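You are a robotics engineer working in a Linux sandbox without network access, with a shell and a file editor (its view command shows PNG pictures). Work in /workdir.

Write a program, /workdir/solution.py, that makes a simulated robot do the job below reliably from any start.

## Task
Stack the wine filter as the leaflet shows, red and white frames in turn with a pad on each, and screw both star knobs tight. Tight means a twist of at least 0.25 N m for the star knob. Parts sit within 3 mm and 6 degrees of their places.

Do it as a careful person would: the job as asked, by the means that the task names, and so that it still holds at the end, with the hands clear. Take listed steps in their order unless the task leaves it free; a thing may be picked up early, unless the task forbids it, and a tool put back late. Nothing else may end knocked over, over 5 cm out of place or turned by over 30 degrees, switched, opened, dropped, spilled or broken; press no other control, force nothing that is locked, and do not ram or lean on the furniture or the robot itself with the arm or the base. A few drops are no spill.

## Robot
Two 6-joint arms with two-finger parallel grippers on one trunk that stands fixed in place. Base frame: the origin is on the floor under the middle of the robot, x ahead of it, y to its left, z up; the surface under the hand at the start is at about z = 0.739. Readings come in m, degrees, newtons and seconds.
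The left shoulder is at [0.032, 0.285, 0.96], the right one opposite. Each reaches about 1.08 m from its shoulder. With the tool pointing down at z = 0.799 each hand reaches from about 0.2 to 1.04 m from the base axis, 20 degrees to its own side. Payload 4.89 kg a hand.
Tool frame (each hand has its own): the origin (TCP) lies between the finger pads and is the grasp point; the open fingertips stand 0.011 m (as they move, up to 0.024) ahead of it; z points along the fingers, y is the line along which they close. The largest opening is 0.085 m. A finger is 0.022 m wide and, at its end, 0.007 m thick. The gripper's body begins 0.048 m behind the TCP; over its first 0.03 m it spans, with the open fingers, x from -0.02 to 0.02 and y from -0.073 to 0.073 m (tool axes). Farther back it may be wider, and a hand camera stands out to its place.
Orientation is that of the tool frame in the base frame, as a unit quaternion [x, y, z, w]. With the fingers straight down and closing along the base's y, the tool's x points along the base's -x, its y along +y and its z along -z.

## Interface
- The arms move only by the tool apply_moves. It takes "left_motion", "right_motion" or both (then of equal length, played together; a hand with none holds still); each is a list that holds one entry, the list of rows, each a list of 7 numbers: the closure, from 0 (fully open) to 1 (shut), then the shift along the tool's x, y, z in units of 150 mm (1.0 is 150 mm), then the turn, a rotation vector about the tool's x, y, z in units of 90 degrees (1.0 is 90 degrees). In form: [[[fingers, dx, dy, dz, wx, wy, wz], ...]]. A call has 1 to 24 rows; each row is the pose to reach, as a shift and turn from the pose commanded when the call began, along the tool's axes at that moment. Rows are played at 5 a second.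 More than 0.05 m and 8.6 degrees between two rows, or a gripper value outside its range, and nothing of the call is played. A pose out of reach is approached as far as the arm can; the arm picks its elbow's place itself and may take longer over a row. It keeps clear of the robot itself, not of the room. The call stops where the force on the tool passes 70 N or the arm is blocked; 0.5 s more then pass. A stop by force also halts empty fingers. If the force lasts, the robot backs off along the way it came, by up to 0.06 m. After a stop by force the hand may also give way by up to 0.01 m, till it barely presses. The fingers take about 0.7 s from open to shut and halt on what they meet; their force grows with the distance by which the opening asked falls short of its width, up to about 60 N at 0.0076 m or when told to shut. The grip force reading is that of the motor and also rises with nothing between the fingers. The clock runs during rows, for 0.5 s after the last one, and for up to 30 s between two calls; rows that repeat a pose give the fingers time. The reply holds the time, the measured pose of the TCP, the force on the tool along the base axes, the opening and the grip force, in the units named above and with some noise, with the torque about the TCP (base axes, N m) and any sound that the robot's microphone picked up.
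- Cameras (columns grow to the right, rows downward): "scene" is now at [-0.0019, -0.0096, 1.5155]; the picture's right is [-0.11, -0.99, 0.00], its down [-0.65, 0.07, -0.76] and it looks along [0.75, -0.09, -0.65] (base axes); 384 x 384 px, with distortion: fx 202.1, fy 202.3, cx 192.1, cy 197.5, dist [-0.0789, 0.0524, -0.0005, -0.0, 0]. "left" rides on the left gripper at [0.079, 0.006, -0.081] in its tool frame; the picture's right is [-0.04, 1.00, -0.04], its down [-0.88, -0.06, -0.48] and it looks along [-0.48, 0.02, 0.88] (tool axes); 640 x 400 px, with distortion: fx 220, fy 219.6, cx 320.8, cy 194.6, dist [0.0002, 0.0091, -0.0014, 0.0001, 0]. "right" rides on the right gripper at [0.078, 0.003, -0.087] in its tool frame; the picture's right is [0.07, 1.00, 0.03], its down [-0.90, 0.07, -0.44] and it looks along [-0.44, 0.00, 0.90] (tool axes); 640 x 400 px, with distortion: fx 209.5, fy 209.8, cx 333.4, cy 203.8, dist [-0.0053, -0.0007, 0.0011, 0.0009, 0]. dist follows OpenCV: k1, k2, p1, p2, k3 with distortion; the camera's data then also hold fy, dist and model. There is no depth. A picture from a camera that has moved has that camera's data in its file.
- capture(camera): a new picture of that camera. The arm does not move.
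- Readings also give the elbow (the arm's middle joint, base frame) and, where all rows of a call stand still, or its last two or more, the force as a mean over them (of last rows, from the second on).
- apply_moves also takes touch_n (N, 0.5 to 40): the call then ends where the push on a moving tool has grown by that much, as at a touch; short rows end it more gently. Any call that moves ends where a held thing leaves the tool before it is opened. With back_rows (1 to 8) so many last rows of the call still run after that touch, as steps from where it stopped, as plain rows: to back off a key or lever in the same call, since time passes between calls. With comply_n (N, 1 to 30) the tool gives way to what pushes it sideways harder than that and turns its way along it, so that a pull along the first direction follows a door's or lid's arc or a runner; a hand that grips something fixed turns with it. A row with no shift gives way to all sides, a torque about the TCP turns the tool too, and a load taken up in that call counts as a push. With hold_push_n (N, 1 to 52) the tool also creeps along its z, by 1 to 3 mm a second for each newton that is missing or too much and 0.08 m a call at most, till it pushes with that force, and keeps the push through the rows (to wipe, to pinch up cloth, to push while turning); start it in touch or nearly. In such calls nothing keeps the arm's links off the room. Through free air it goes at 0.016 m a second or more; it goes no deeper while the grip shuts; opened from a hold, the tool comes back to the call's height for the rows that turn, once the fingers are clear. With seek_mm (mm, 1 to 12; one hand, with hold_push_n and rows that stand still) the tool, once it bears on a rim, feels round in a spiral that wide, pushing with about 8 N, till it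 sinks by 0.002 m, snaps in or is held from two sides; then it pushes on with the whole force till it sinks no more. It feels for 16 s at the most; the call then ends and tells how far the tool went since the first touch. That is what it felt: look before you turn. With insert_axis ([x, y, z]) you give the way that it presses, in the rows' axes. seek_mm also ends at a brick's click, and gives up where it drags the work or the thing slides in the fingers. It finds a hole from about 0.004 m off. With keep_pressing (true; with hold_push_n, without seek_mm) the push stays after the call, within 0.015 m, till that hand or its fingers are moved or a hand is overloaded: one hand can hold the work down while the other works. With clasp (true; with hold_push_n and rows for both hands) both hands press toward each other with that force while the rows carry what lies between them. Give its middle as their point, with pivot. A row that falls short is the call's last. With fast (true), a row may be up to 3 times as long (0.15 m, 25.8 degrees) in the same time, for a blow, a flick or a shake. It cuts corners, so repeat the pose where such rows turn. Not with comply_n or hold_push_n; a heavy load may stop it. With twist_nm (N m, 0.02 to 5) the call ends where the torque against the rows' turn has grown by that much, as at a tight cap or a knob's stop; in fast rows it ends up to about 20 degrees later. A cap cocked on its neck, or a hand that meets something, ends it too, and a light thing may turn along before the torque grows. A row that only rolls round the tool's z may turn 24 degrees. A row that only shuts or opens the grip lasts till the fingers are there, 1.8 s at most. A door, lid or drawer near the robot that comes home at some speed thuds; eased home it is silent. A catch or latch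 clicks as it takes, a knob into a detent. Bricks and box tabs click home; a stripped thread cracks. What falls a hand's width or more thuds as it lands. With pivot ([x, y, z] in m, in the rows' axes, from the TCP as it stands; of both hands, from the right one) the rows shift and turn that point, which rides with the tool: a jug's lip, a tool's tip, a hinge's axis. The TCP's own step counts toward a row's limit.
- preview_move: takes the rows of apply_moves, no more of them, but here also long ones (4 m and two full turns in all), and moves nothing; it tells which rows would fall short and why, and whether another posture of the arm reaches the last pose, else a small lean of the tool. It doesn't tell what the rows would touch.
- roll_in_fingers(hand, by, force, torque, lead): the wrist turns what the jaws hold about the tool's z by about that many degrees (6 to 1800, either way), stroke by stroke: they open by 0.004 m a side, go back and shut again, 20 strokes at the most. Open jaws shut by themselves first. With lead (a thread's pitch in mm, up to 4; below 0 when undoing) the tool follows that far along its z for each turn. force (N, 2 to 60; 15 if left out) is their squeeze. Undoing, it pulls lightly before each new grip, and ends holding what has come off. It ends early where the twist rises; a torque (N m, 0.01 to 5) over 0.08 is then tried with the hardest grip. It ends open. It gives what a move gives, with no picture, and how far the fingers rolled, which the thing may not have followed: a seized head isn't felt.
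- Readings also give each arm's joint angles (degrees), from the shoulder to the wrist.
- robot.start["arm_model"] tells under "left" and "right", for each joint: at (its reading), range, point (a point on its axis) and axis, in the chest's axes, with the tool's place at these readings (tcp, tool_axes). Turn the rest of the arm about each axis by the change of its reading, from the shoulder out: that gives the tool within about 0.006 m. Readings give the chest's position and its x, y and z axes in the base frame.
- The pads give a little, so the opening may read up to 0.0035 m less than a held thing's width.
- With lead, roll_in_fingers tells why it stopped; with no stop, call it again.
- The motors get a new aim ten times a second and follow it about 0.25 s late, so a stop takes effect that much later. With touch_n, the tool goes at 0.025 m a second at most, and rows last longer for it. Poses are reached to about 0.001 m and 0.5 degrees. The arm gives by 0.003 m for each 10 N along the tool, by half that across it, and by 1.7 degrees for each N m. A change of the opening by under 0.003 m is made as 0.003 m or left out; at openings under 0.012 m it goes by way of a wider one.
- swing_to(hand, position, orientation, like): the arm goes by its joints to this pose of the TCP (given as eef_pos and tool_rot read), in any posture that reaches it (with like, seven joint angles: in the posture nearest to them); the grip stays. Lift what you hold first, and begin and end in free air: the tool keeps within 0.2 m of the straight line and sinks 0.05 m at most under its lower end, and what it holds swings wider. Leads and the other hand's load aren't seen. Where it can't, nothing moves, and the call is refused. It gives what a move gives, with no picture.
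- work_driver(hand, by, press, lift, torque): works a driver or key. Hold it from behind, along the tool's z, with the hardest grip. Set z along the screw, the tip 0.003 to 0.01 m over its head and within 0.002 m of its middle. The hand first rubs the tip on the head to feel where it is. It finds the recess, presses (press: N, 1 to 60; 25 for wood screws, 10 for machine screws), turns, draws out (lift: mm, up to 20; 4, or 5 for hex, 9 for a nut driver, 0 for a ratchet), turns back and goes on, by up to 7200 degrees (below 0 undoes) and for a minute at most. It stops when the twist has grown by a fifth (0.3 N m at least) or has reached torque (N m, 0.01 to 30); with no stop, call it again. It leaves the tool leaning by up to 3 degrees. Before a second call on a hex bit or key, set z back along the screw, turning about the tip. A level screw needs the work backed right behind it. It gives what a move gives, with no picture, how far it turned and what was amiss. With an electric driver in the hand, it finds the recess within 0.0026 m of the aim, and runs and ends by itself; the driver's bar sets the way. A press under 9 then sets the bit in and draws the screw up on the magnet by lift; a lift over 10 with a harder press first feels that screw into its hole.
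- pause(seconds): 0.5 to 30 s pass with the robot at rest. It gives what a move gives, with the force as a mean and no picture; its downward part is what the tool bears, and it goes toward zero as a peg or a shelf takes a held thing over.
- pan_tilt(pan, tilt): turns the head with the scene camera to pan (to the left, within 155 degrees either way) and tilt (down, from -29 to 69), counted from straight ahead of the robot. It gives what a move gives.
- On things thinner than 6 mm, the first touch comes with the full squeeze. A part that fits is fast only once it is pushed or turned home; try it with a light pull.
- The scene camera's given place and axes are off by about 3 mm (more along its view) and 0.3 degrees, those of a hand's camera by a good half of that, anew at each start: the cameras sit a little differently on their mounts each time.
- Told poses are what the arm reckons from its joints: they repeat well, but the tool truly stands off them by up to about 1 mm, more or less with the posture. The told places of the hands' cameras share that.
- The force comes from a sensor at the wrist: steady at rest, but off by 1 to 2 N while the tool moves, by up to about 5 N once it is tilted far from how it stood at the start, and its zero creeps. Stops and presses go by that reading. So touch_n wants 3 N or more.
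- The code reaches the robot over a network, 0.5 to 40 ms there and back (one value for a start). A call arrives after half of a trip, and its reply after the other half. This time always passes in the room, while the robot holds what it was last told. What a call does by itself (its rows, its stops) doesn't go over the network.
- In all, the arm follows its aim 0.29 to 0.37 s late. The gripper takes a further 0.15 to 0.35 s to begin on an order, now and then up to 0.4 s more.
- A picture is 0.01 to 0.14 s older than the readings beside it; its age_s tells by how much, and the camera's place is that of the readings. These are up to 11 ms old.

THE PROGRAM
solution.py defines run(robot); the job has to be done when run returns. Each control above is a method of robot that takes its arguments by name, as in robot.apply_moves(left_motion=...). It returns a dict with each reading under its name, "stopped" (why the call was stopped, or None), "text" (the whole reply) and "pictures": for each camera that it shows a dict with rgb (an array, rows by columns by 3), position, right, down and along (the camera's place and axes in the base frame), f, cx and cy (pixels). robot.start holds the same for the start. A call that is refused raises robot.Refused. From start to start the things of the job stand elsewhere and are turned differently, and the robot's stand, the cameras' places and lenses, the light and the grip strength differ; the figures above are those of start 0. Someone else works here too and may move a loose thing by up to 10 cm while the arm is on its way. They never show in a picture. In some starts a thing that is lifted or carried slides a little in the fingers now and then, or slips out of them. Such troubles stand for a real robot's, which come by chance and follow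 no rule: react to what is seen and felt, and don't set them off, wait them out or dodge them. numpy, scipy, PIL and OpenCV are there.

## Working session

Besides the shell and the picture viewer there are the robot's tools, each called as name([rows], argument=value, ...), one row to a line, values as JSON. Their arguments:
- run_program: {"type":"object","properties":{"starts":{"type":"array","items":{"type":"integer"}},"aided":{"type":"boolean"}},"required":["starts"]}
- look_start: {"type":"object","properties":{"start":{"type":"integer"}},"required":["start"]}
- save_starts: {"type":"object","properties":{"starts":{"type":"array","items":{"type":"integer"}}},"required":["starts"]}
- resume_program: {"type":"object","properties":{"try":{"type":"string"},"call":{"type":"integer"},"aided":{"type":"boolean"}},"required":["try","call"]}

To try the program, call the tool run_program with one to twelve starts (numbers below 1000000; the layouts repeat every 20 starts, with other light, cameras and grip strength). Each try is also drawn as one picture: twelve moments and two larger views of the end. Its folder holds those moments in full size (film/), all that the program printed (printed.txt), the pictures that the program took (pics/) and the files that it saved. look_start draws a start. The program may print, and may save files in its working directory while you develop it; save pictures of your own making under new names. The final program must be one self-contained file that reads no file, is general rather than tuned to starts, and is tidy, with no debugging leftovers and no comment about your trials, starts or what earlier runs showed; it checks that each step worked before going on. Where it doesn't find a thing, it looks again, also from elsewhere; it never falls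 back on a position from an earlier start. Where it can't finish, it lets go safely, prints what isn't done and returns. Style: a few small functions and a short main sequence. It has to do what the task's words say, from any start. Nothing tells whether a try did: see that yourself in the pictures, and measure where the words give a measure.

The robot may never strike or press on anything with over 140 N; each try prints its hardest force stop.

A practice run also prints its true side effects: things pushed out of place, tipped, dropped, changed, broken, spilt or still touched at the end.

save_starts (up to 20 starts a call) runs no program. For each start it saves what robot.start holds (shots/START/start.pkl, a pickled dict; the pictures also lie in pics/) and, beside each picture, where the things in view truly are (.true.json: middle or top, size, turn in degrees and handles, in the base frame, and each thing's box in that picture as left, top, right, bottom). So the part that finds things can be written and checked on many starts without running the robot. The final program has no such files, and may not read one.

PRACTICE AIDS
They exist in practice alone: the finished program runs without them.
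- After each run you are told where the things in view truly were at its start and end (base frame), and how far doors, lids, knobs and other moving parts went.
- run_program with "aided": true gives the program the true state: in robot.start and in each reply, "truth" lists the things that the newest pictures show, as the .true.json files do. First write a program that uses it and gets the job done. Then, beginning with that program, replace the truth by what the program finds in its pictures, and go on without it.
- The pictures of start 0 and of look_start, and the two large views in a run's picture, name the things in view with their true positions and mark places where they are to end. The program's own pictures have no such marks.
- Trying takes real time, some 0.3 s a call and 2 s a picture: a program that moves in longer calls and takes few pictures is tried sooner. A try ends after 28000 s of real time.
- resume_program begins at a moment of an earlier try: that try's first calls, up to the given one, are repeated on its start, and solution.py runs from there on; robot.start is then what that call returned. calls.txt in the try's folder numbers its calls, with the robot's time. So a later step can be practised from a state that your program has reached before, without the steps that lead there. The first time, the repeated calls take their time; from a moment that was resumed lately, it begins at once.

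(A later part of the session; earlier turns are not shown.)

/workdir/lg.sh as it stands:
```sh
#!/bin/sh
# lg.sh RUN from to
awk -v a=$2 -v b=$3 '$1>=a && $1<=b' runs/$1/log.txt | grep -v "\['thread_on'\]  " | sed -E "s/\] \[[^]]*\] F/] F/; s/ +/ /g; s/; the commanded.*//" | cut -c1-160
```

```bash
cd /workdir && python3 sm.py 029 && ls runs | tail -15 && cat src/e_bench.py src/f_plan.py
```

```text
029_start78 r1.028S re: pa:ttttttttttttttttttttt wh:s pa:L{382.6 it left the fingers}ttttttttttttttttttttt re:Rss pa:ttttttttt wh:ss pa:Rttttttttt pl:L{902.2 it left the fingers} wa:tt wa: kn:L{1050.4 the grasp missed}f????Rtttoof kn:?S?S{1482.6 no loose star knob is to be seen. Not } END 1488.6Traceback (most recent call last):
  File "/workdir/sm.py", line 19, in <module>
    elif 'PRINT' in l: out.append('{%s %s}' % (l.split()[0], l.split(':', 1)[1].strip()[:38]))
                                                             ~~~~~~~~~~~~~~~^^^
IndexError: list index out of range
```

```bash
cd /workdir && cat src/g_job.py src/d_move.py
```

```text
# ---------------------------------------------------------------- the job

TIGHT, PITCH, AROUND_KNOB, BEAR_DOWN = 0.25, 1.25, 0.048, 0.01
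SNUG, AMPLE, FIRM = 0.08, 1.4 * TIGHT, 2 * TIGHT
SIXTHS = np.array([pose(yaw=yaw) for yaw in range(0, 360, 60)])
SLIPS = [(0.004, 0, 0, 0, 0, 0), (0, 0, 0.003, 0, 0, 0), (0, 0, 0, 0, 6, 0), (0, 0, 0, 0, 13, 0)]


def pick(bench, thing, grasp):
    """Grip a thing and return its pose in the tool's frame."""
    arm, tool = grasp.arm, grasp.start @ grasp.tool
    arm.other.park()
    arm.travel(pose(z=0.03) @ tool, grasp.width + 0.013)
    arm.move(tool, 0.0025, touch_n=4)
    arm.grip(grasp.width - (0.003 if thing.kind == "washer" else 0.008))
    if abs(arm.width - grasp.width) > (0.0045 if thing.kind == "knob" else 0.002):
        arm.grip(grasp.width + 0.013)
        raise Lost("the grasp missed")
    bench.load = arm, thing, grasp
    return inv(arm.aim) @ grasp.start


def release(bench):
    arm, bench.load = bench.load[0], None
    arm.grip(arm.width + 0.01)


def put_down(bench, held, place):
    arm, thing, _ = bench.load
    arm.travel(pose(z=0.018) @ place @ inv(held))
    arm.move(pose(z=-0.006) @ place @ inv(held), 0.0015, touch_n=4)
    release(bench)
    thing.pose = place


def let_go(bench):
    """Set down whatever a hand still holds."""
    if bench.load:
        arm, thing, grasp = bench.load
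        place = resting_place(bench, thing, grasp, obstacles(bench, thing))
        with suppress(Lost):
            if arm.width > arm.opening + 0.001 and place is not None:
                put_down(bench, inv(grasp.tool), place)
    bench.load = None


def fetch(bench, kind):
    """Get a part into the main hand, by way of the table if need be; return its pose in the tool's frame."""
    for _ in range(6):
        thing = locate(bench, kind)
        grasp, place = plan(bench, thing)
        held = pick(bench, thing, grasp)
        if place is None:
            return held
        put_down(bench, held, place)
    raise Lost("it does not come to lie so that it can be fitted")


def see_held(arm, view, kind, held):
    """How the part sits in the fingers now."""
    if arm.width < arm.opening + 0.001:
        raise Lost("it left the fingers")
    tips = pose(z=TIP)
    slack = [0.002, 0.002, 0.004 * (kind == "knob"), 0, 0, 0] if kind in SMALL else [0.003] * 3 + [3] * 3
    slips = [pose()] + [nudge(sign * np.array(slip)) for slip in SLIPS[:2 if kind == "knob" else 4] for sign in (1, -1)]
    fits = [refine(view, kind, arm.tcp @ tips @ slip @ inv(tips) @ held, slack) for slip in slips]
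    scores = [support(view, fit, EDGES[kind], 0.0007) + 0.06 * (fit is fits[0]) for fit in fits]
    if max(scores) < 0.6:
        raise Lost("it has shifted in the fingers")
    return inv(arm.tcp) @ fits[np.argmax(scores)]


def thread_on(bench, part, held):
    """Get the held part over the ends of the rods, feeling round in widening spirals if it lands on them."""
    arm, kind, seat = bench.main, part.kind, bench.base @ part.pose
    alike = SIXTHS if kind == "knob" else SIXTHS[::3]
    held = max(held @ alike, key=lambda h: h[0, 0])
    brim = min(at_height(seat, bench.at(0, 0, ROD_HEIGHT + THICK[kind])[2, 3]) @ alike,
               key=lambda b: arm.stretch(b @ inv(held)) + abs(arm.posture(b @ inv(held))[1]) / 10000)
    holes = np.zeros((1, 3)) if kind in SMALL else [[ROD, 0, 0], [-ROD, 0, 0]]
    arm.travel(pose(z=0.012) @ brim @ inv(held))
    held = see_held(arm, arm.look(bench.scale), kind, held)
    for k in itertools.chain(range(4), range(12), range(36)):
        tool = brim @ pose(*0.0006 * np.sqrt(k) * np.array([np.sin(2.4 * k), np.cos(2.4 * k)])) @ inv(held)
        arm.move(pose(z=0.0025) @ tool, 0.004)
        arm.move(pose(z=-0.0055) @ tool, 0.0008, touch_n=3)
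        view = arm.look(bench.scale)
        held = see_held(arm, view, kind, held)
        sunk = brim[2, 3] - apply(arm.tcp @ held, holes)[:, 2].max()
        if sunk > 0.003:
            return held
        if sunk < -0.0006 and kind in SMALL:
            held[:3, 3] = apply(inv(arm.tcp), view.on_level((arm.tcp @ held)[:3, 3], brim[2, 3]))
        arm.move(pose(z=0.006) @ arm.aim, 0.004)
    raise Lost("it does not go on the rods")


def lower(bench, part, held):
    """Slide the held part down the rods. If it catches on the shoulder under their thread, stir it."""
    arm, kind, seat = bench.main, part.kind, bench.base @ part.pose
    underside = (arm.aim @ held)[2, 3] - THICK[kind] * bench.scale
    lowest = min(underside, *apply(arm.aim, [[0.011, 0, TIP], [-0.011, 0, TIP]])[:, 2])
    goal = pose(z=seat[2, 3] - THICK[kind] * bench.scale - lowest) @ arm.aim
    shoulder = pose(z=bench.at(0, 0, SHOULDER)[2, 3] - underside) @ arm.aim
    if goal[2, 3] < shoulder[2, 3] - 0.0015:
        arm.move(pose(z=0.004) @ shoulder, 0.003, touch_n=5)
        for radius in (0.0007, 0.001, 0.0013, 0.0016, 0.001, 0.0013):
            if not arm.move(pose(z=-0.003) @ shoulder, 0.0008, touch_n=3) or arm.tcp[2, 3] < shoulder[2, 3] - 0.0018:
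                break
            stir(arm, arm.aim @ held, radius)
    arm.move(goal, 0.003, touch_n=6)


def stir(arm, middle, radius):
    """Circle three times under a light push, turning to and fro about a middle."""
    tool = inv(middle) @ arm.aim
    arm.play([pose(*radius * circle(7)[k % 7, :2], -0.0013) @ middle @ pose(yaw=0.5 * np.sin(0.3 * k)) @ tool
              for k in range(21)] + [pose(z=-0.0013) @ arm.aim])


def note_turn(bench, knob):
    """Remember how a knob's flats lie, from the hand that has just turned it."""
    knob.pose = pose(*knob.pose[:3, 3], yaw_of((inv(bench.base) @ bench.main.tcp @ DOWN)[:3, 0]))


def spin(bench, knob):
    """Run the knob between the open fingers down its thread until it is snug."""
    arm, start = bench.main, bench.main.aim
    for _ in range(6):
        reply = arm.robot.roll_in_fingers(hand=arm.side, by=840, force=12, torque=SNUG, lead=PITCH)
        arm.read(reply)
        arm.aim, arm.opening = arm.tcp, AROUND_KNOB
        note_turn(bench, knob)
        arm.settle(at_height(start, arm.tcp[2, 3]))
        if reply["stopped"]:
            return
    raise Lost("it does not take the thread")


def screw_on(bench, knob, height):
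    """Start the knob that the hand holds on its rod at the given height under a light push, and spin it down."""
    arm, middle, bench.load = bench.main, at_height(bench.base @ knob.pose, height), None
    arm.move(pose(z=-0.004) @ arm.aim, 0.0008, touch_n=3)
    start = arm.aim
    with suppress(Lost):
        arm.play([middle @ pose(z=-0.0015, yaw=-yaw) @ inv(middle) @ start for yaw in range(8, 121, 8)], twist_nm=0.2)
    arm.grip(AROUND_KNOB)
    arm.settle(rigid(middle[:3, 3], start[:3, :3]) @ pose(z=STAR_HALF - TIP))
    spin(bench, knob)


def straddle(bench, middle):
    """Set the open fingers round a knob on its rod; return that tool pose."""
    arm = bench.main
    tool = min(bench.base @ middle @ SIXTHS @ pose(z=TIP - STAR_HALF) @ DOWN, key=lambda t: abs(arm.posture(t)[1]))
    arm.travel(pose(z=0.02) @ tool, AROUND_KNOB)
    arm.move(tool, 0.003, touch_n=4)
    return tool


def feel_top(bench, spot, clearance, force):
    """Press on a spot from above with shut fingers; return how far above the spot they stop."""
    arm, tool = bench.main, spot @ pose(z=TIP) @ DOWN
    arm.travel(pose(z=clearance) @ tool, 0.0)
    arm.move(pose(z=-0.005) @ tool, 0.002, touch_n=force)
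    return arm.tcp[2, 3] - tool[2, 3]


def view_filter(bench, aside=0.0):
    """Look at the filter from above, and follow it if it has been shifted."""
    for y in (0, -0.1, 0):
        view = bench.main.look(bench.scale, bench.main.viewpoint(bench.at(aside, y, 0, 90)))
        base = find_barbs(view, bench.base)
        if base is not None:
            shift = gap(base, bench.base)
            if shift > 0.0015:
                bench.base = base
            if y == 0 and shift < 0.02:
                break
    return view


def see_fitted(bench, part):
    """The pose of a flat part on the rods relative to its place; None if it is not there."""
    for aside in (0, 0.06, -0.06):
        view, seat = view_filter(bench, aside), bench.base @ part.pose
        if part.kind == "washer":
            found = [washer.pose for washer in find_washers(view, seat, 0.01) if apart(washer.pose, seat) < 0.003]
        elif part.kind == "plate":
            found = [plate.pose for plate in find_plate(view, [seat, seat @ pose(z=0.015)], 0.5)]
        else:
            found = [frame for z in (0, 0.03, 0.06) for frame, _ in squares(view, seat @ pose(z=z), 0.06)]
        found = [inv(seat) @ f @ pose(yaw=90 * k) for f in found for k in range(4) if apart(f, seat) < 0.005]
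        found = [off for off in found if abs(yaw_of(off[:3, 0])) < 6]
        if found:
            return max(found, key=lambda off: off[2, 3])
    return None


def seated(bench, part):
    """Whether a flat part lies in its place. One that has caught on the rods is worked down from its high end."""
    for _ in range(6):
        off = see_fitted(bench, part)
        if off is None or off[2, 3] < -0.6 * THICK[part.kind]:
            return False
        if off[2, 3] < 0.0028:
            return True
        feel_top(bench, bench.base @ part.pose @ pose(np.clip(off[2, 0], -0.018, 0.018)), off[2, 3] + 0.03, 8)
        stir(bench.main, bench.main.aim, 0.0012)
    raise Stuck(f"the {NAMES[part.kind]} is caught on the rods")


def screwed_down(bench, knob):
    """Whether a knob is down on its washer. One that merely sits on its rod is screwed down."""
    for _ in range(3):
        view_filter(bench)
        proud = feel_top(bench, bench.base @ knob.pose @ pose(z=STAR_HALF), 0.025, 3)
        if proud < 0.003:
            return proud > -0.003
        straddle(bench, knob.pose @ pose(z=proud))
        bench.main.grip(STAR_FLAT)
        screw_on(bench, knob, (bench.base @ knob.pose)[2, 3] + proud)
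    raise Stuck("a star knob does not go down its thread")


def add(bench, part):
    """Fetch a part and fit it, trying anew after a mishap."""
    for _ in range(6):
        try:
            held = thread_on(bench, part, fetch(bench, part.kind))
            bench.things.remove(bench.load[1])
            if part.kind == "knob":
                screw_on(bench, part, (bench.main.tcp @ held)[2, 3])
            else:
                lower(bench, part, held)
                release(bench)
        except Lost as mishap:
            print(f"{NAMES[part.kind]}: {mishap}")
            let_go(bench)
        if (screwed_down if part.kind == "knob" else seated)(bench, part):
            bench.fitted.append(part)
            return
    raise Stuck(f"the {NAMES[part.kind]} cannot be fitted")


def clasp(bench, knob):
    """Grip a knob on its rod across its flats; lightly, as a hard grip blurs the torque."""
    arm, flats = bench.main, 2 * STAR_FLAT * bench.scale
    tool, askew = straddle(bench, knob.pose), 0
    for way in (0, -1, 1):
        arm.grip(AROUND_KNOB)
        arm.settle(tool @ pose(yaw=way * askew))
        arm.grip(flats - 0.003)
        if arm.width < flats - 0.001:
            raise Lost("the fingers miss it")
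        if arm.width < flats + 0.0016:
            return
        askew = askew or 30 - np.degrees(np.arccos(min(0.875 * arm.width / flats, 1)))


def wrench(bench, knob):
    """Give a knob up to a sixth of a turn, bearing down to keep the filter still; return the highest twist."""
    arm, idle = bench.main, bench.main.torque[2]
    clasp(bench, knob)
    start, twist = arm.aim, 0.0
    arm.move(start @ pose(z=BEAR_DOWN), 0.002)
    for angles in np.arange(1, 61).reshape(-1, 4):
        stop = arm.play([start @ pose(z=BEAR_DOWN, yaw=angle) for angle in angles], twist_nm=FIRM)
        twist = max(twist, arm.torque[2] - idle, FIRM * ("torque grew" in stop))
        slipping = arm.width > 2 * STAR_FLAT * bench.scale + 0.0022
        if stop or twist >= (AMPLE if slipping else FIRM):
            break
    note_turn(bench, knob)
    arm.move(at_height(arm.aim, arm.tcp[2, 3]), 0.003)
    arm.grip(AROUND_KNOB)
    return twist


def tighten(bench, knobs):
    """Tighten the knobs in turn until both have twice taken an ample twist; return the lesser last twist."""
    twists = [SNUG, SNUG]
    for knob in 10 * knobs:
        try:
            view_filter(bench)
            if twists[-2] < SNUG:
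                straddle(bench, knob.pose)
                spin(bench, knob)
            twists.append(wrench(bench, knob))
        except Lost as mishap:
            print(f"{NAMES[knob.kind]}: {mishap}")
            bench.main.grip(AROUND_KNOB)
            twists.append(SNUG)
        if min(twists[-4:]) >= AMPLE:
            return min(twists[-2:])
    raise Stuck("the star knobs do not get tight")


def parts_list(colours, scale):
    """The parts in the order of fitting, each with its place relative to the base."""
    kinds = [kind for colour in colours for kind in (colour, "pad")] + ["plate", "washer", "knob"]
    tops = np.cumsum([THICK[kind] for kind in kinds])
    return [Thing(kind, pose(x * scale, 0, top * scale))
            for kind, top in zip(kinds, tops) for x in ((ROD, -ROD) if kind in SMALL else (0,))]


def run(robot):
    bench, parts = Bench(robot), parts_list(2 * FRAMES, 1.0)
    try:
        bench.base = find_base(bench)
        calibrate(bench)
        parts = parts_list(read_leaflet(bench), bench.scale)
        survey(bench)
        for part in parts:
            add(bench, part)
        twist = tighten(bench, parts[-2:])
        print(f"The filter is stacked, and both knobs took a twist of {twist:.2f} N m or more.")
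    except (Stuck, Lost, robot.Refused) as trouble:
        let_go(bench)
        rest = [NAMES[part.kind] for part in parts[len(bench.fitted):]] + ["tightening both knobs"]
        print(f"Stopped: {trouble}. Not done: {', '.join(rest)}.")
    for arm in (bench.main, bench.helper):
        with suppress(Lost, robot.Refused):
            arm.park()


# ---------------------------------------------------------------- moving

TIP, WIDEST = 0.023, 0.0853
DOWN = pose(pitch=180)


class Arm:
    """One arm. `aim` is the pose it was last told, `tcp` the one it reads; it travels at the height `ceiling`."""

    def __init__(self, robot, side):
        self.robot, self.side, self.sign = robot, side, 1 if side == "left" else -1
        self.root = np.array([0.06, 0.42 * self.sign, 0.96])
        self.home = pose(0.35, 0.6 * self.sign, 1.03) @ DOWN
        self.camera_error, self.opening, self.ceiling, self.other = np.zeros(9), WIDEST, 0.97, None
        self.read(robot.start)
        self.aim = self.tcp

    def read(self, reply):
        position, quaternion, self.width, self.torque = (
            np.array(reply[f"{self.side}_{name}"]) for name in ("eef_pos", "tool_rot", "width", "ft_torque"))
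        self.tcp = rigid(position, Rotation.from_quat(quaternion).as_matrix())

    def posture(self, tool):
        """Where the forearm ends for a tool pose, and how far the last joint is rolled."""
        wrist = apply(tool, [0, 0, -0.242])
        ahead = (wrist - self.root)[:2]
        heading = np.arctan2(ahead[1], ahead[0]) + self.sign * np.arcsin(min(0.127 / norm(ahead), 1))
        sideways = np.array([-np.sin(heading), np.cos(heading), 0])
        link = np.cross(tool[:3, 2], sideways)
        roll = np.degrees(np.arctan2(link @ tool[:3, 1], -link @ tool[:3, 0]))
        return wrist - 0.1 * link / norm(link) + self.sign * 0.127 * sideways, roll

    def stretch(self, tool):
        return norm(self.posture(tool)[0] - self.root)

    def reaches(self, tool):
        wrist = tool @ pose(z=-0.242)
        return (self.stretch(tool) < 0.805 and abs(self.posture(tool)[1]) < 165 and wrist[0, 3] > 0.3
                and min(apart(tool, self.other.home), apart(wrist, self.other.home)) > 0.27)

    def above(self, tool):
        tool = at_height(tool, max(tool[2, 3], self.ceiling))
        while self.stretch(tool) > 0.808:
            tool = pose(*0.005 * (self.root - tool[:3, 3])[:2]) @ tool
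        return tool

    def line(self, start, goal, step=0.045):
        """Poses on the way to a goal. What is held level stays so, and the last joint keeps to its range."""
        change, axis = start[:3, :3].T @ goal[:3, :3], -(start + goal)[2, :3] / norm((start + goal)[2, :3])
        quaternion = Rotation.from_matrix(change).as_quat()
        roll = 2 * np.degrees(np.arctan2(quaternion[:3] @ axis, quaternion[3]))
        roll += 360 * round((self.posture(goal)[1] - self.posture(start)[1] - roll) / 360)
        lean, shift = turn_of(change @ turn(-roll * axis)), goal[:3, 3] - start[:3, 3]
        count = int(max(norm(shift) / step, np.hypot(roll, norm(lean)) / 8)) + 1
        return [rigid(start[:3, 3] + t * shift, start[:3, :3] @ turn(t * lean) @ turn(t * roll * axis))
                for t in np.arange(1, count + 1) / count]

    def play(self, poses, **options):
        """Go through the poses; return why the hand stopped short, or an empty text."""
        for part in np.array_split(np.array(poses), (len(poses) + 21) // 22):
            rows = [np.r_[1 - self.opening / WIDEST, row[:3, 3] / 0.15, turn_of(row) / 90].tolist()
                    for row in inv(self.aim) @ part]
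            reply = self.robot.apply_moves(**{f"{self.side}_motion": [rows]}, **options)
            self.read(reply)
            start, self.aim, stop = self.aim, part[-1], reply["stopped"] or ""
            if "row's line" in stop:
                way = (self.aim - start)[:3, 3]
                self.aim = pose(*way * (way @ (self.tcp - self.aim)[:3, 3]) / (way @ way)) @ self.aim
            elif stop or gap(self.aim, self.tcp) > 0.015:
                self.aim, stop = self.tcp, stop or "out of reach"
            if "left the tool" in stop:
                raise Lost("it left the fingers")
            if stop:
                return stop
        return ""

    def move(self, goal, step=0.045, **options):
        return self.play(self.line(self.aim, goal, step), **options)

    def settle(self, goal):
        """Make a short move through free air, making up for any drift of the hand from its aim."""
        for _ in range(3):
            if self.play(self.line(self.aim, goal, 0.003) + [goal], touch_n=10):
                raise Lost(f"the {self.side} hand meets something")
            if norm((self.tcp - goal)[:3, 3]) < 0.0012:
                return
            self.aim = self.tcp

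    def grip(self, opening):
        self.opening = np.clip(opening, 0, WIDEST)
        self.play([self.aim] * 4)

    def travel(self, goal, opening=None):
        """Up, over and down through free air."""
        if self.aim[2, 3] < self.ceiling - 0.01:
            clear = pose(z=0.01) @ self.aim
            self.play(self.line(self.aim, clear, 0.006) + self.line(clear, self.above(self.aim), 0.03))
        self.opening = self.opening if opening is None else opening
        for _ in range(3):
            route = [self.aim]
            for waypoint in self.line(self.aim, self.above(goal)):
                route += self.line(route[-1], self.above(waypoint), 0.048)
            self.play(route[1:] + route[-1:] + self.line(route[-1], goal, 0.03))
            drift = inv(self.aim) @ self.tcp
            if gap(self.aim, self.tcp) < 0.004 and gap(self.aim, goal) < 0.001:
                self.aim = self.aim @ nudge(0.4 * np.r_[drift[:3, 3], turn_of(drift)])
                return
            self.aim = self.tcp
        raise Lost(f"the {self.side} hand does not get to its goal")

    def park(self):
        if gap(self.aim, self.home) > 0.02:
            self.travel(self.home, WIDEST)

    def viewpoint(self, place, aside=0.0, height=0.15, ahead=0.04):
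        """A tool pose to look at a place along its x; the hand leans as much as its reach demands."""
        axis = np.cross([0, 0, 1], self.root - place[:3, 3])
        for lean in range(0, 45, 3):
            leaning = rigid(place[:3, 3], turn(lean * axis / norm(axis)) @ place[:3, :3])
            tool = leaning @ pose(ahead, aside, height) @ DOWN
            if self.stretch(at_height(tool, max(tool[2, 3], self.ceiling))) < 0.805:
                break
        return self.above(tool)

    def look(self, scale, tool=None):
        if tool is not None:
            self.other.park()
            self.travel(tool, WIDEST)
        return View(self.robot.capture(camera=self.side)["pictures"][self.side], self.camera_error, scale)
```

```bash
cd /workdir && sed -i "s/l.split(':', 1)\[1\]/l.split(':', 1)[-1]/" sm.py && python3 sm.py 029; cat src/e_bench.py src/f_plan.py
```

```text
029_start78 r1.028S re: pa:ttttttttttttttttttttt wh:s pa:L{382.6 it left the fingers}ttttttttttttttttttttt re:Rss pa:ttttttttt wh:ss pa:Rttttttttt pl:L{902.2 it left the fingers} wa:tt wa: kn:L{1050.4 the grasp missed}f????Rtttoof kn:?S?S{1482.6 no loose star knob is to be seen. Not } END 1488.6
029_start80 r0.971S re:R pa: wh: pa:R re:R pa: wh: pa:Rs pl:L{669.0 it left the fingers}?S wa: wa:tt kn:tooof kn:tooof re:WWWW{1436.6 1436.6  PRINT The filter is stacked, a} END 1442.5
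029_start81 l1.016S re: pa: wh: pa: re: pa: wh:R pa:s pl: wa: wa: kn:Rttooof kn:L{868.3 it left the fingers}f?RRRttooof re:WWWW{1311.9 1311.9  PRINT The filter is stacked, a} END 1318.2
029_start82 l0.997S re: pa:s wh:L{230.2 it left the fingers}RL{291.9 it left the fingers} pa: re:s pa: wh:R pa: pl: wa: wa: kn:tooof kn:RL{979.1 it left the fingers}fRtooof re:wwwwWWW{1509.1 1509.1  PRINT The filter is stacked, a} END 1516.1
029_start83 l1.010S re: pa: wh: pa: re: pa: wh:R pa: pl:? wa: wa: kn:tooof kn:tooof re:wwWwwwWWwW{1357.0 1357.0  PRINT The filter is stacked, a} END 1362.0
029_start84 r1.022S re:R pa: wh: pa: re:R pa: wh: pa: pl: wa: wa: kn:tooof kn:Rtooof re:wwWWWW{1326.8 1326.8  PRINT The filter is stacked, a} END 1334.0
029_start85 r1.009S re:Rs pa:L{246.9 it left the fingers} wh:L{267.8 it left the fingers}?s pa:s re:L{398.8 it left the fingers}L{436.1 it left the fingers}Rs pa: wh: pa:L{639.9 it left the fingers}s pl: wa: wa: kn:ttooof kn:?L{1067.8 it left the fingers}f?Rtooof re:wwWWWW{1531.0 1531.0  PRINT The filter is stacked, a} END 1536.4
029_start87 l1.050S re: pa: wh: pa: re: pa:s wh:R pa:R pl: wa: wa: kn:ooof kn:ooof re:wwwWWW{1233.3 1233.3  PRINT The filter is stacked, a} END 1238.2
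029_start88 r0.993S re:L{128.9 it left the fingers} pa:L{148.1 it left the fingers} wh: pa: re:?R pa: wh: pa: pl: wa: wa: kn:tooof kn:ooof re:wwWWWW{1145.6 1145.6  PRINT The filter is stacked, a} END 1151.1
029_start89 r1.038S re:RL{182.9 the grasp missed}? pa: wh:s pa: re:R pa: wh: pa: pl:? wa: wa: kn:Rttooof kn:ttooof re:WwWW{1259.6 1259.6  PRINT The filter is stacked, a} END 1265.1
029_start90 r1.042S re: pa: wh: pa: re:Rs pa: wh:R pa: pl: wa: wa: kn:tooof kn:ooof re:wwwWWW{1252.2 1252.2  PRINT The filter is stacked, a} END 1257.9
029_start94 l0.972S re: pa:s wh: pa: re: pa:s wh:RL{430.8 it left the fingers} pa: pl:L{533.3 it left the fingers} wa:? wa: kn:tooof kn:?ttooof re:wwwwWWWW{1424.1 1424.1  PRINT The filter is stacked, a} END 1429.5


# ---------------------------------------------------------------- finding things

class Bench:
    """What is known of the work. `base` lies on the base's top between the rods, with y away from the robot."""

    def __init__(self, robot):
        self.main, self.helper = Arm(robot, "left"), Arm(robot, "right")
        self.main.other, self.helper.other = self.helper, self.main
        self.base, self.scale = pose(z=0.739 - TABLE, yaw=-90), 1.0
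        self.things, self.fitted, self.bare, self.load = [], [], [], None

    def at(self, x, y, z=0.0, yaw=0.0):
        return self.base @ pose(x, y, z * self.scale, yaw)

    def floors(self):
        return [self.at(0, 0, z)[2, 3] for z in (TABLE, BOARD)]

    def ground(self, view, z):
        """The level patch at height z that a view shows best."""
        level = self.at(0, 0, z)
        return rigid(view.on_level(view.eye + 2 * view.pose[:3, 2] - [0, 0, 1], level[2, 3]), level[:3, :3])

    def is_loose(self, thing):
        """Whether a thing lies on the bench, and is neither on the rods nor a part of the base or the leaflet."""
        x, y, z = apply(inv(self.base), thing.pose[:3, 3]) / self.scale
        on_rods = np.hypot(abs(x) - ROD * (thing.kind in SMALL), y) < 0.005
        in_base = thing.kind in SMALL and abs(x) < 0.085 and -0.08 < y < 0.055 and z < 0.02
        return abs(x) < 0.58 and y < LEAFLET + 0.12 * (abs(x) > 0.28) and not on_rods and not in_base

    def nearest_arm(self, place):
        tool = rigid(place[:3, 3], DOWN[:3, :3])
        return self.main if self.main.reaches(tool) else min(self.main, self.helper, key=lambda arm: arm.stretch(tool))


def find_base(bench):
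    """The base is the one square of ports with a wide slab round it."""
    for x, y in itertools.product((0.72, 0.6, 0.8), (0.05, -0.2, 0.25)):
        arm = bench.main if y > 0 else bench.helper
        view = arm.look(1.0, arm.above(pose(x, y) @ DOWN))
        for both in squares(view, bench.ground(view, 0)):
            slab, frame = max(((support(view, f, EDGES["base"], 0.002), f) for f in both), key=first)
            if slab > 0.7 and slab > max(support(view, f, SHEET, 0.002) for f in both) + 0.15:
                return pose(*frame[:3, 3], yaw_of(frame[:3, 0]) % 180 - 180)
    raise Stuck("the filter base is not to be seen")


def sight_ports(bench, arm, stations):
    """The base's ports as the arm sees them from each station: yaw, shift aside and height."""
    for yaw, aside, height in stations:
        view = arm.look(1.0, arm.viewpoint(bench.at(0, 0, 0, 90 + yaw), aside, height, 0.03))
        for frame, _ in squares(view, bench.base):
            if apart(frame, bench.base) < 0.03:
                frame = min((frame @ pose(yaw=90 * k) for k in range(4)), key=lambda f: gap(f, bench.base))
                yield arm, view, *ports(view, frame, 0.002)


def calibrate(bench):
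    """Find the base's pose, the kit's scale and the errors of both cameras, by pictures and one touch."""
    main, helper = sorted((bench.main, bench.helper), key=lambda arm: arm.stretch(bench.at(0, 0, 0.1, 90) @ DOWN))
    bench.main, bench.helper = main, helper
    main.ceiling = helper.ceiling = bench.base[2, 3] + 0.135
    sightings = list(sight_ports(bench, helper, [(0, 0, 0.15), (0, 0.14 * helper.sign, 0.15)]))
    stations = [(0, 0.1, 0.13), (0, -0.1, 0.13), (90, 0, 0.13), (0, 0, 0.21), (-90, 0, 0.13)]
    sightings += sight_ports(bench, main, stations)
    main.travel(bench.at(0, 0, TIP + 0.02) @ DOWN, 0.0)
    main.move(bench.at(0, 0, TIP - 0.02) @ DOWN, 0.0015, touch_n=3)
    main.move(pose(z=0.004) @ main.aim)
    if len(sightings) < 4 or not main.move(pose(z=-0.008) @ main.aim, 0.0007, touch_n=3):
        raise Stuck("the filter base cannot be measured")
    start = at_height(bench.base, main.tcp[2, 3] - TIP - 0.0005)
    slack = np.array([0.003] * 3 + [0.2] * 3 + [0.003, 1, 1])

    def misfit(x):
        bench.base, bench.scale = start @ pose(*x[:2] / 100, 0, x[2]), 1 + x[3] / 100
        main.camera_error, helper.camera_error = x[4:13] * slack, x[13:] * slack
        rows = [x[4:]]
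        for arm, view, numbers, seen in sightings:
            view.correct(arm.camera_error)
            rows.append((view.pixels(apply(bench.base, PORTS[numbers] * bench.scale)) - seen).ravel()
                        / (0.2 if arm is main else 0.5))
        return np.concatenate(rows)

    misfit(least_squares(misfit, np.zeros(22)).x)
    main.ceiling = helper.ceiling = bench.base[2, 3] + 0.15


def note(bench, view):
    """Remember the loose things that a view shows, and return them."""
    ground, seen = bench.ground(view, RIB), []
    plates = [t.pose for t in bench.things if t.kind == "plate" and view.shows(t.pose[:3, 3])]
    plates += plate_shapes(view, ground) + plate_shapes(view, ground @ pose(z=TABLE - BOARD))
    for thing in (*find_sheets(view, ground), *find_plate(view, plates), *find_knobs(view, ground, bench.floors()),
                  *find_washers(view, ground), *find_washers(view, bench.at(0, 0, 0.07), 0.06)):
        if bench.is_loose(thing):
            bench.things = [t for t in bench.things if t.kind != thing.kind or apart(t.pose, thing.pose) > 0.03]
            bench.things.append(thing)
            seen.append(thing)
    return [thing for thing in seen if thing in bench.things]


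def is_bare(view, spot):
    points = grid(spot, 0.08, 0.002)
    slopes = np.gradient(cv2.GaussianBlur(darkness(view.colours(points)), (0, 0), 1))
    return view.shows(points).all() and np.hypot(*slopes).max() < 0.06


def survey(bench, shift=0.0):
    """Look over the whole bench for parts, and for bare spots in front of the base to set parts down on."""
    spots = [bench.at(x, y, TABLE) for y in (-0.21, -0.26) for x in np.linspace(-0.24, 0.24, 7)]
    rows, views = [0.13 - shift, -shift, -0.13 - shift, -0.26 - shift], []
    for x in bench.main.sign * np.array([0.33 + shift, shift, -0.33 - shift]):
        rows.reverse()
        arm = min(bench.main, bench.helper, key=lambda a: norm(a.root - bench.at(x, 0)[:3, 3]))
        for y in rows:
            views.append(arm.look(bench.scale, arm.viewpoint(bench.at(x, y, 0, 90), height=0.18)))
            note(bench, views[-1])
    bench.bare = [spot for spot in spots if any(is_bare(view, spot) for view in views)]


def read_leaflet(bench):
    """The colours of the frames from the bottom up."""
    for aside in (0, 0.06, -0.06):
        tool = bench.at(aside, 0.12, 0.26, 90) @ pose(pitch=-40) @ DOWN
        view = bench.main.look(bench.scale, bench.main.above(tool))
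        colour = first_colour(view, bench.at(0, 0.2, TABLE) @ pose(roll=63))
        if colour:
            return 2 * (FRAMES if colour == FRAMES[0] else FRAMES[::-1])
    raise Stuck("the leaflet cannot be read")


def examine(bench, thing):
    """Look closely at a thing; return it as it lies now, or None if it is not there."""
    arm, place = bench.nearest_arm(thing.pose), pose(*thing.pose[:2, 3], bench.base[2, 3], yaw_of(bench.base[:3, 1]))
    asides = (0.16 * arm.sign, -0.16 * arm.sign, 0) if thing.kind in SMALL else (0,)
    views = [arm.look(bench.scale, arm.viewpoint(place, aside)) for aside in asides]
    near = [t for t in note(bench, views[-1]) if t.kind == thing.kind and apart(t.pose, thing.pose) < 0.04] + [thing]
    bench.things = [t for t in bench.things if t not in near]
    if thing.kind == "knob":
        score, frame = fit_knob(views, near[0].pose[:3, 3], bench.floors())
        found = Thing("knob", frame) if score > KNOB_SCORE else None
    elif thing.kind == "washer":
        found = triangulate_washer(views, near[0].pose)
        found = found and triangulate_washer(views, found.pose)
    else:
        found = None if near[0] is thing else near[0]
    if found:
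        bench.things = [t for t in bench.things if t.kind not in SMALL or apart(t.pose, found.pose) > 0.025] + [found]
    return found


def locate(bench, kind):
    """The nearest loose thing of a kind, freshly seen."""
    front = bench.at(-0.05 * bench.main.sign, -0.23)
    for shift in (None, 0.06, 0.0):
        if shift is not None:
            survey(bench, shift)
        for _ in range(6):
            known = [thing for thing in bench.things if thing.kind == kind]
            thing = known and examine(bench, min(known, key=lambda t: apart(t.pose, front)))
            if thing:
                return thing
    raise Stuck(f"no loose {NAMES[kind]} is to be seen")


# ---------------------------------------------------------------- choosing a grasp

LEANS = (0, -10, 10, -20, 20, -30, 30, -45, -60)


@dataclass
class Hold:
    """A way to hold a thing; it also counts turned half round. With the `good` leans the thing can go on the rods."""
    width: float
    depth: float
    heading: float
    good: tuple = ()
    cost: float = 0
    x: float = 0
    y: float = 0
    cant: float = 0
    leans: tuple = LEANS
    setback: float = 0.012


@dataclass
class Grasp:
    """`tool` is the tool's pose in the frame of the thing, and `start` the thing's pose once it is gripped."""
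    arm: Arm
    tool: np.ndarray
    start: np.ndarray
    width: float
    cost: float
    direct: bool


BY_EAR = [Hold(2 * EAR_SIDE, 0.0065, heading, cost=20, x=0.056) for heading in (0, 180)]
BY_BAR = [Hold(2 * BAR, 0.009, 0, LEANS[:3])] + [
    Hold(BODY - RIM, 0.009, heading, cost=15 + 3 * cant, y=PORT, cant=cant)
    for heading in (0, 180) for cant in (0, 12, 24)]
HOLDS = {
    "red": BY_BAR + BY_EAR,
    "white": BY_BAR + BY_EAR,
    "pad": [Hold(2 * EAR_SIDE, 0.0065, 180, (0, -10, -20, -30), x=0.056)] + BY_EAR,
    "plate": [Hold(0.0112, -0.003, 90, LEANS[:7])] + BY_EAR,
    "washer": [Hold(0.0224, 0.005, 90, LEANS[:7]), Hold(0.0224, 0.002, 0, (0,), cost=60)],
    "flat": [Hold(0.0224, 0.005, heading, (10, -10), leans=(10, -10), setback=0.051) for heading in (0, 45, 90, 135)],
    0: [Hold(2 * STAR_FLAT, 0.0065, heading, (0,)) for heading in (0, 60, 120)],
    90: [Hold(0.034, 0.012, 90)],
    180: [Hold(2 * STAR_FLAT, 0.0055, heading) for heading in (0, 60, 120)],
}


def attitude(knob):
    return 90 * round(tilt_of(knob) / 90)


def obstacles(bench, but):
    """Top points of everything that stands on the bench."""
    shapes = {"knob": np.vstack([STAR + [0, 0, STAR_HALF], HUB - [0, 0, HUB_END]]),
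              "plate": np.vstack([SHEET[:, 0], np.linspace([0, -0.028, 0.018], [0, 0.028, 0.018], 9)])}
    things = [t for t in bench.things if t is not but] + [Thing(t.kind, bench.base @ t.pose) for t in bench.fitted[-2:]]
    fixed = [[x, LEAFLET + 0.5 * z, TABLE + z] for x in np.arange(-0.27, 0.27, 0.01) for z in np.arange(0, 0.27, 0.015)]
    fixed += [[x, y, z] for x in (ROD, -ROD) for y, z in ((0.004, ROD_HEIGHT), (-0.004, ROD_HEIGHT), (-0.066, 0))]
    return np.vstack([apply(bench.base, np.vstack([fixed, EDGES["base"][:, 0] * bench.scale]))] + [
        apply(t.pose, bench.scale * (shapes[t.kind] if t.kind in shapes else EDGES[t.kind][:, 0])) for t in things])


def risk(bench, arm, tool, width, tops):
    """A cost for a tool pose that grows as the hand, a set of balls, comes near anything; infinite if it cannot be."""
    if not arm.reaches(tool):
        return np.inf
    y = width / 2 + 0.007
    half = [(0.007, y + 0.004, 0.019, 0.004), (-0.007, y + 0.004, 0.019, 0.004), (0, y + 0.004, 0.019, 0.004),
            (0, y + 0.004, 0, 0.011), (0, y + 0.014, -0.03, 0.017), (0, 0.045, -0.068, 0.024),
            (0.085, 0.025, -0.1, 0.03), (0, 0, -0.07, 0.022), (0, 0, -0.12, 0.045), (0, 0, -0.18, 0.05),
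            (0, 0, -0.242, 0.065)]
    balls = np.vstack([half, np.multiply(half, [1, -1, 1, 1])])
    centres, radii = np.vstack([apply(tool, balls[:, :3]), arm.posture(tool)[0]]), np.r_[balls[:, 3], 0.065]
    offsets = np.maximum(centres[:, None] - tops[norm(tops - tool[:3, 3], axis=1) < 0.4], [-np.inf, -np.inf, 0])
    room = min(np.min(norm(offsets, axis=2) - radii[:, None], initial=1),
               np.min((centres[:, 2] - radii)[radii > 0.015]) - bench.floors()[1])
    return np.inf if room < -0.006 else 10000 * max(0.003 - room, 0) + abs(arm.posture(tool)[1]) / 20


def grasps(bench, thing, tops):
    """All grasps of a thing that an arm can make, the best first. A washer off its rib needs the fingers' corners."""
    key = attitude(thing.pose) if thing.kind == "knob" else thing.kind
    if key == "washer" and abs(thing.pose[2, 3] - bench.at(0, 0, RIB)[2, 3]) > 0.003:
        key = "flat"
    level, found = pose(roll=-key if thing.kind == "knob" else 0), []
    ways = [(hold, lean) for hold in HOLDS[key] for lean in hold.leans]
    for arm, (hold, lean), half_turn in itertools.product((bench.main, bench.helper), ways, (0, 180)):
        sine = np.sin(np.radians(lean))
        seat = level @ pose(yaw=half_turn) @ pose(hold.x * bench.scale, hold.y * bench.scale, -hold.depth)
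        tips = seat @ pose(yaw=hold.heading) @ pose(-hold.setback * sine, 0, 0.011 * abs(sine), 0, lean, 180)
        tool = tips @ pose(z=-TIP)
        start = thing.pose @ seat @ pose(roll=-hold.cant) @ inv(seat)
        direct = arm is bench.main and lean in hold.good
        cost = hold.cost + abs(lean) + 80 * (not direct) + risk(bench, arm, start @ tool, hold.width, tops)
        if cost < np.inf:
            found.append(Grasp(arm, tool, start, hold.width * bench.scale, cost, direct))
    return sorted(found, key=lambda grasp: grasp.cost)


def resting_place(bench, thing, grasp, tops, tip=0):
    """Where to set a thing down for a new grasp, a knob tipped about the line of the fingers; None if nowhere."""
    if thing.kind == "knob":
        lying = rigid([0, 0, 0], turn(tip * (thing.pose @ grasp.tool)[:3, 1]) @ thing.pose[:3, :3])
        lying = at_height(lying, KNOB_HEIGHT[attitude(lying)] * bench.scale)
        if tip and attitude(lying) >= attitude(thing.pose) or (lying @ grasp.tool)[2, 2] > -0.45:
            return None
    else:
        lying = pose(z=THICK[thing.kind] * bench.scale)
    options = [(np.inf, None)]
    for spot, yaw in itertools.product(bench.bare, range(0, 360, 30)):
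        place = spot @ pose(yaw=yaw) @ lying
        if bench.main.reaches(spot @ pose(yaw=90) @ DOWN) and norm(tops[:, :2] - spot[:2, 3], axis=1).min() > 0.085:
            askew = 1 - bench.main.sign * place[1, 2] if thing.kind == "knob" else abs(np.sin(np.radians(yaw)))
            cost = 100 * apart(spot, bench.base) + 30 * askew
            options.append((cost + risk(bench, grasp.arm, place @ grasp.tool, grasp.width, tops), place))
    return min(options, key=first)[1]


def plan(bench, thing):
    """A grasp, and the place to set the thing down first if it cannot go on the rods with that grasp."""
    tops = obstacles(bench, thing)
    options = grasps(bench, thing, tops)
    tipped = itertools.product(options, (90, -90)) if thing.kind == "knob" and attitude(thing.pose) else []
    for grasp, tip in [*tipped, *itertools.product(options, [0])]:
        place = None if grasp.direct else resting_place(bench, thing, grasp, tops, tip)
        if grasp.direct or place is not None:
            return grasp, place
    raise Lost("no hand can take it")
```

```bash
cd /workdir && ./lg.sh 029_start78 1020 1490 | cut -c1-220 | head -150
```

```text
1021.0 . r ['lower'] [-53.8 -0. 93.7] lag [ 0.1 -0. 0.4] F [-0.3 0.2 2. ] w 0.0215
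1025.7 find_barbs v164 False
1027.8 find_barbs v165 [ 0.28 0.26 -0.19]
1029.5 find_barbs v166 False
1029.5 see_fitted v166 [ 0.09 -0.23 0. 0. 0. -0. ]
1029.5 add> ===== 11 knob cpu 193
1036.8 examine v169 knob [ 48.6 -110.4 -8.4 0. 0. 99.1] -> [ 53.9 -109.2 1.3 0. 0. 97.1]
1036.8 plan right cost 1 tip [ 0. 0. -6.] lean 0 place None
1046.6 . r ['pick'] [ 54. -109.1 18.2] lag [0.1 0. 0.4] F [ 0.3 -0.2 0.7] w 0.0452
1050.4 LOST the grasp missed
1050.4 PRINT star knob: the grasp missed
1054.2 find_barbs v170 False
1056.4 find_barbs v171 [ 0.28 0.11 -0.07]
1058.1 find_barbs v172 False
1065.9 . r ['feel_top'] [ 53.2 0.3 116.4] lag [-0.3 0.3 0.1] F [0.2 0.1 0.8] w 0.0
1065.9 feel_top -4.9
1075.0 examine v175 knob [ 53.9 -109.2 1.3 0. 0. 97.1] -> None
1085.7 examine v178 knob [ 177.8 -106. -1.8 89.9 -3.8 -3.8] -> None
1096.0 examine v181 knob [-201.8 -105.2 -1.8 90. -0.7 -0.7] -> None
1113.7 examine v184 knob [-237.8 65.2 1.3 0. 0. 93.1] -> None
1124.8 examine v187 knob [-328.7 58.5 -8.4 0. 0. 133.1] -> [-325.6 57.6 1.3 0. 0. 133.1]
1124.8 plan left cost 81 tip [ 0. 0. -6.] lean 0 place [ -80.5 -210.7 -8.4 0. 0. 129.7]
1134.5 . l ['pick'] [-325.5 57.5 17.9] lag [ 0. -0. 0.1] F [-0. 0.1 -0.6] w 0.0452
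1136.5 pick 0.032 [-0. -0. -0.]
1145.9 . l ['put_down'] TOUCH [ -80.6 -210.9 8.3] lag [-0.1 -0.1 -0. ] F [ 0.1 0.1 -0.3] w 0.032
1161.3 examine v190 knob [ -80.5 -210.7 -8.4 0. 0. 129.7] -> [ -80.6 -211.9 -8.4 0. 0. 129.1]
1161.3 plan right cost 0 tip [ 0. 0. -6.] lean 0 place None
1171.4 . r ['pick'] [ -80.3 -211.8 8.3] lag [0.3 0.1 0.2] F [ 0.4 -0.3 0.3] w 0.0452
1173.8 pick 0.0315 [-0. -0. 0.]
1178.0 see_held v191 [-0.37 0.16 -1.2 0. 0. 0. ] at [ 53.17 1.45 116.1 ] yaw -60.07 tilt 0.2
1181.5 . r ['thread_on'] TOUCH [ 52.8 -0.2 122.9] lag [-0.7 0.2 0. ] F [-0.1 0.7 0.7] w 0.0315
1181.5 see_held v192 [ 0.38 0.1 -0.15 -0. -0. -0. ] at [ 53.12 -0.15 105.05] yaw -59.93 tilt 0.2
1185.4 . r ['thread_on'] TOUCH [ 52.9 -0.2 122.7] lag [-0.1 0.5 0. ] F [0.1 0.4 0.6] w 0.0315
1185.4 see_held v193 [ 0.02 -0.21 0.2 -0. -0. 0. ] at [ 53.04 -0.27 105.05] yaw -59.93 tilt 0.2
1189.4 . r ['thread_on'] TOUCH [ 52.8 0.6 122.9] lag [-0.3 -0.1 0. ] F [0.3 0.1 1. ] w 0.0315
1189.4 see_held v194 [-0.37 0.07 -0.23 -0. -0. 0. ] at [ 52.76 0.98 105.02] yaw -59.93 tilt 0.2
1194.4 see_held v195 [-0.01 -0.07 0.04 -0. -0. 0. ] at [53.98 -0.48 99.16] yaw -59.93 tilt 0.2
1196.3 . r ['screw_on'] TOUCH [ 54.8 -0.2 115.1] lag [0.2 0.5 0. ] F [ 2.2 0.9 -0.8] w 0.0315
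1199.9 . r ['screw_on'] [ 54.6 -0.2 114.6] lag [2.3 0.4 1. ] F [ 9.4 -1.4 3.1] w 0.0315 T [-0.13 0.14 0.03] yaw 87.4
1202.4 . r ['screw_on'] [ 54.6 -0.2 114.7] lag [2.3 0.4 1.1] F [0.1 0.8 0.7] w 0.0485
1206.4 . r ['screw_on'] [ 53. 0.4 115.7] lag [-0.5 0.4 0. ] F [0.2 0.2 0.5] w 0.0485
1264.5 ROLL ['fingers rolled: 840.0', 'strokes: 6'] [ 54.2 -0.3 113. 0.1 -0.9 0. ] [-0.2 -0.4 -0.2] [ 0.06 -0.01 0.02] 0.0475
1268.3 . r ['spin'] [ 53.2 -0.4 113. ] lag [-0.2 -0.4 0. ] F [0.2 0.2 0. ] w 0.0475
1319.1 STOP the twist at the wrist rose to the torque asked for
1319.1 ROLL ['fingers rolled: 522.0', 'strokes: 6', 'stopped: the twist at the wrist rose to the torque asked for'] [ 54.3 -0.1 111.8 0.4 0.2 133.7] [ 0.6 -0.2 
1320.3 . r ['spin'] [ 53.2 -0.1 111.7] lag [-0.2 -0.1 -0.1] F [0.1 0.2 0.3] w 0.0475
1323.4 find_barbs v196 False
1325.5 find_barbs v197 [0.48 0.84 0.43]
1327.2 find_barbs v198 False
1333.4 . r ['feel_top'] TOUCH [ 53.6 -0. 123.1] lag [ 0.1 -0. -0. ] F [0.7 0.1 1.2] w 0.0
1333.4 feel_top 1.8
1333.4 add> ===== 12 knob cpu 229
1347.2 examine v201 knob [-263.2 168. -1.8 1. 126.8 126.8] -> None
1406.7 survey v213 ['knob'] bare 12
1419.7 examine v216 knob [-376.9 -101. -1.8 70.7 -67. -67. ] -> None
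1482.6 survey v228 [] bare 12
1482.6 PRINT Stopped: no loose star knob is to be seen. Not done: star knob, tightening both knobs.
1488.6 END cpu 302
```

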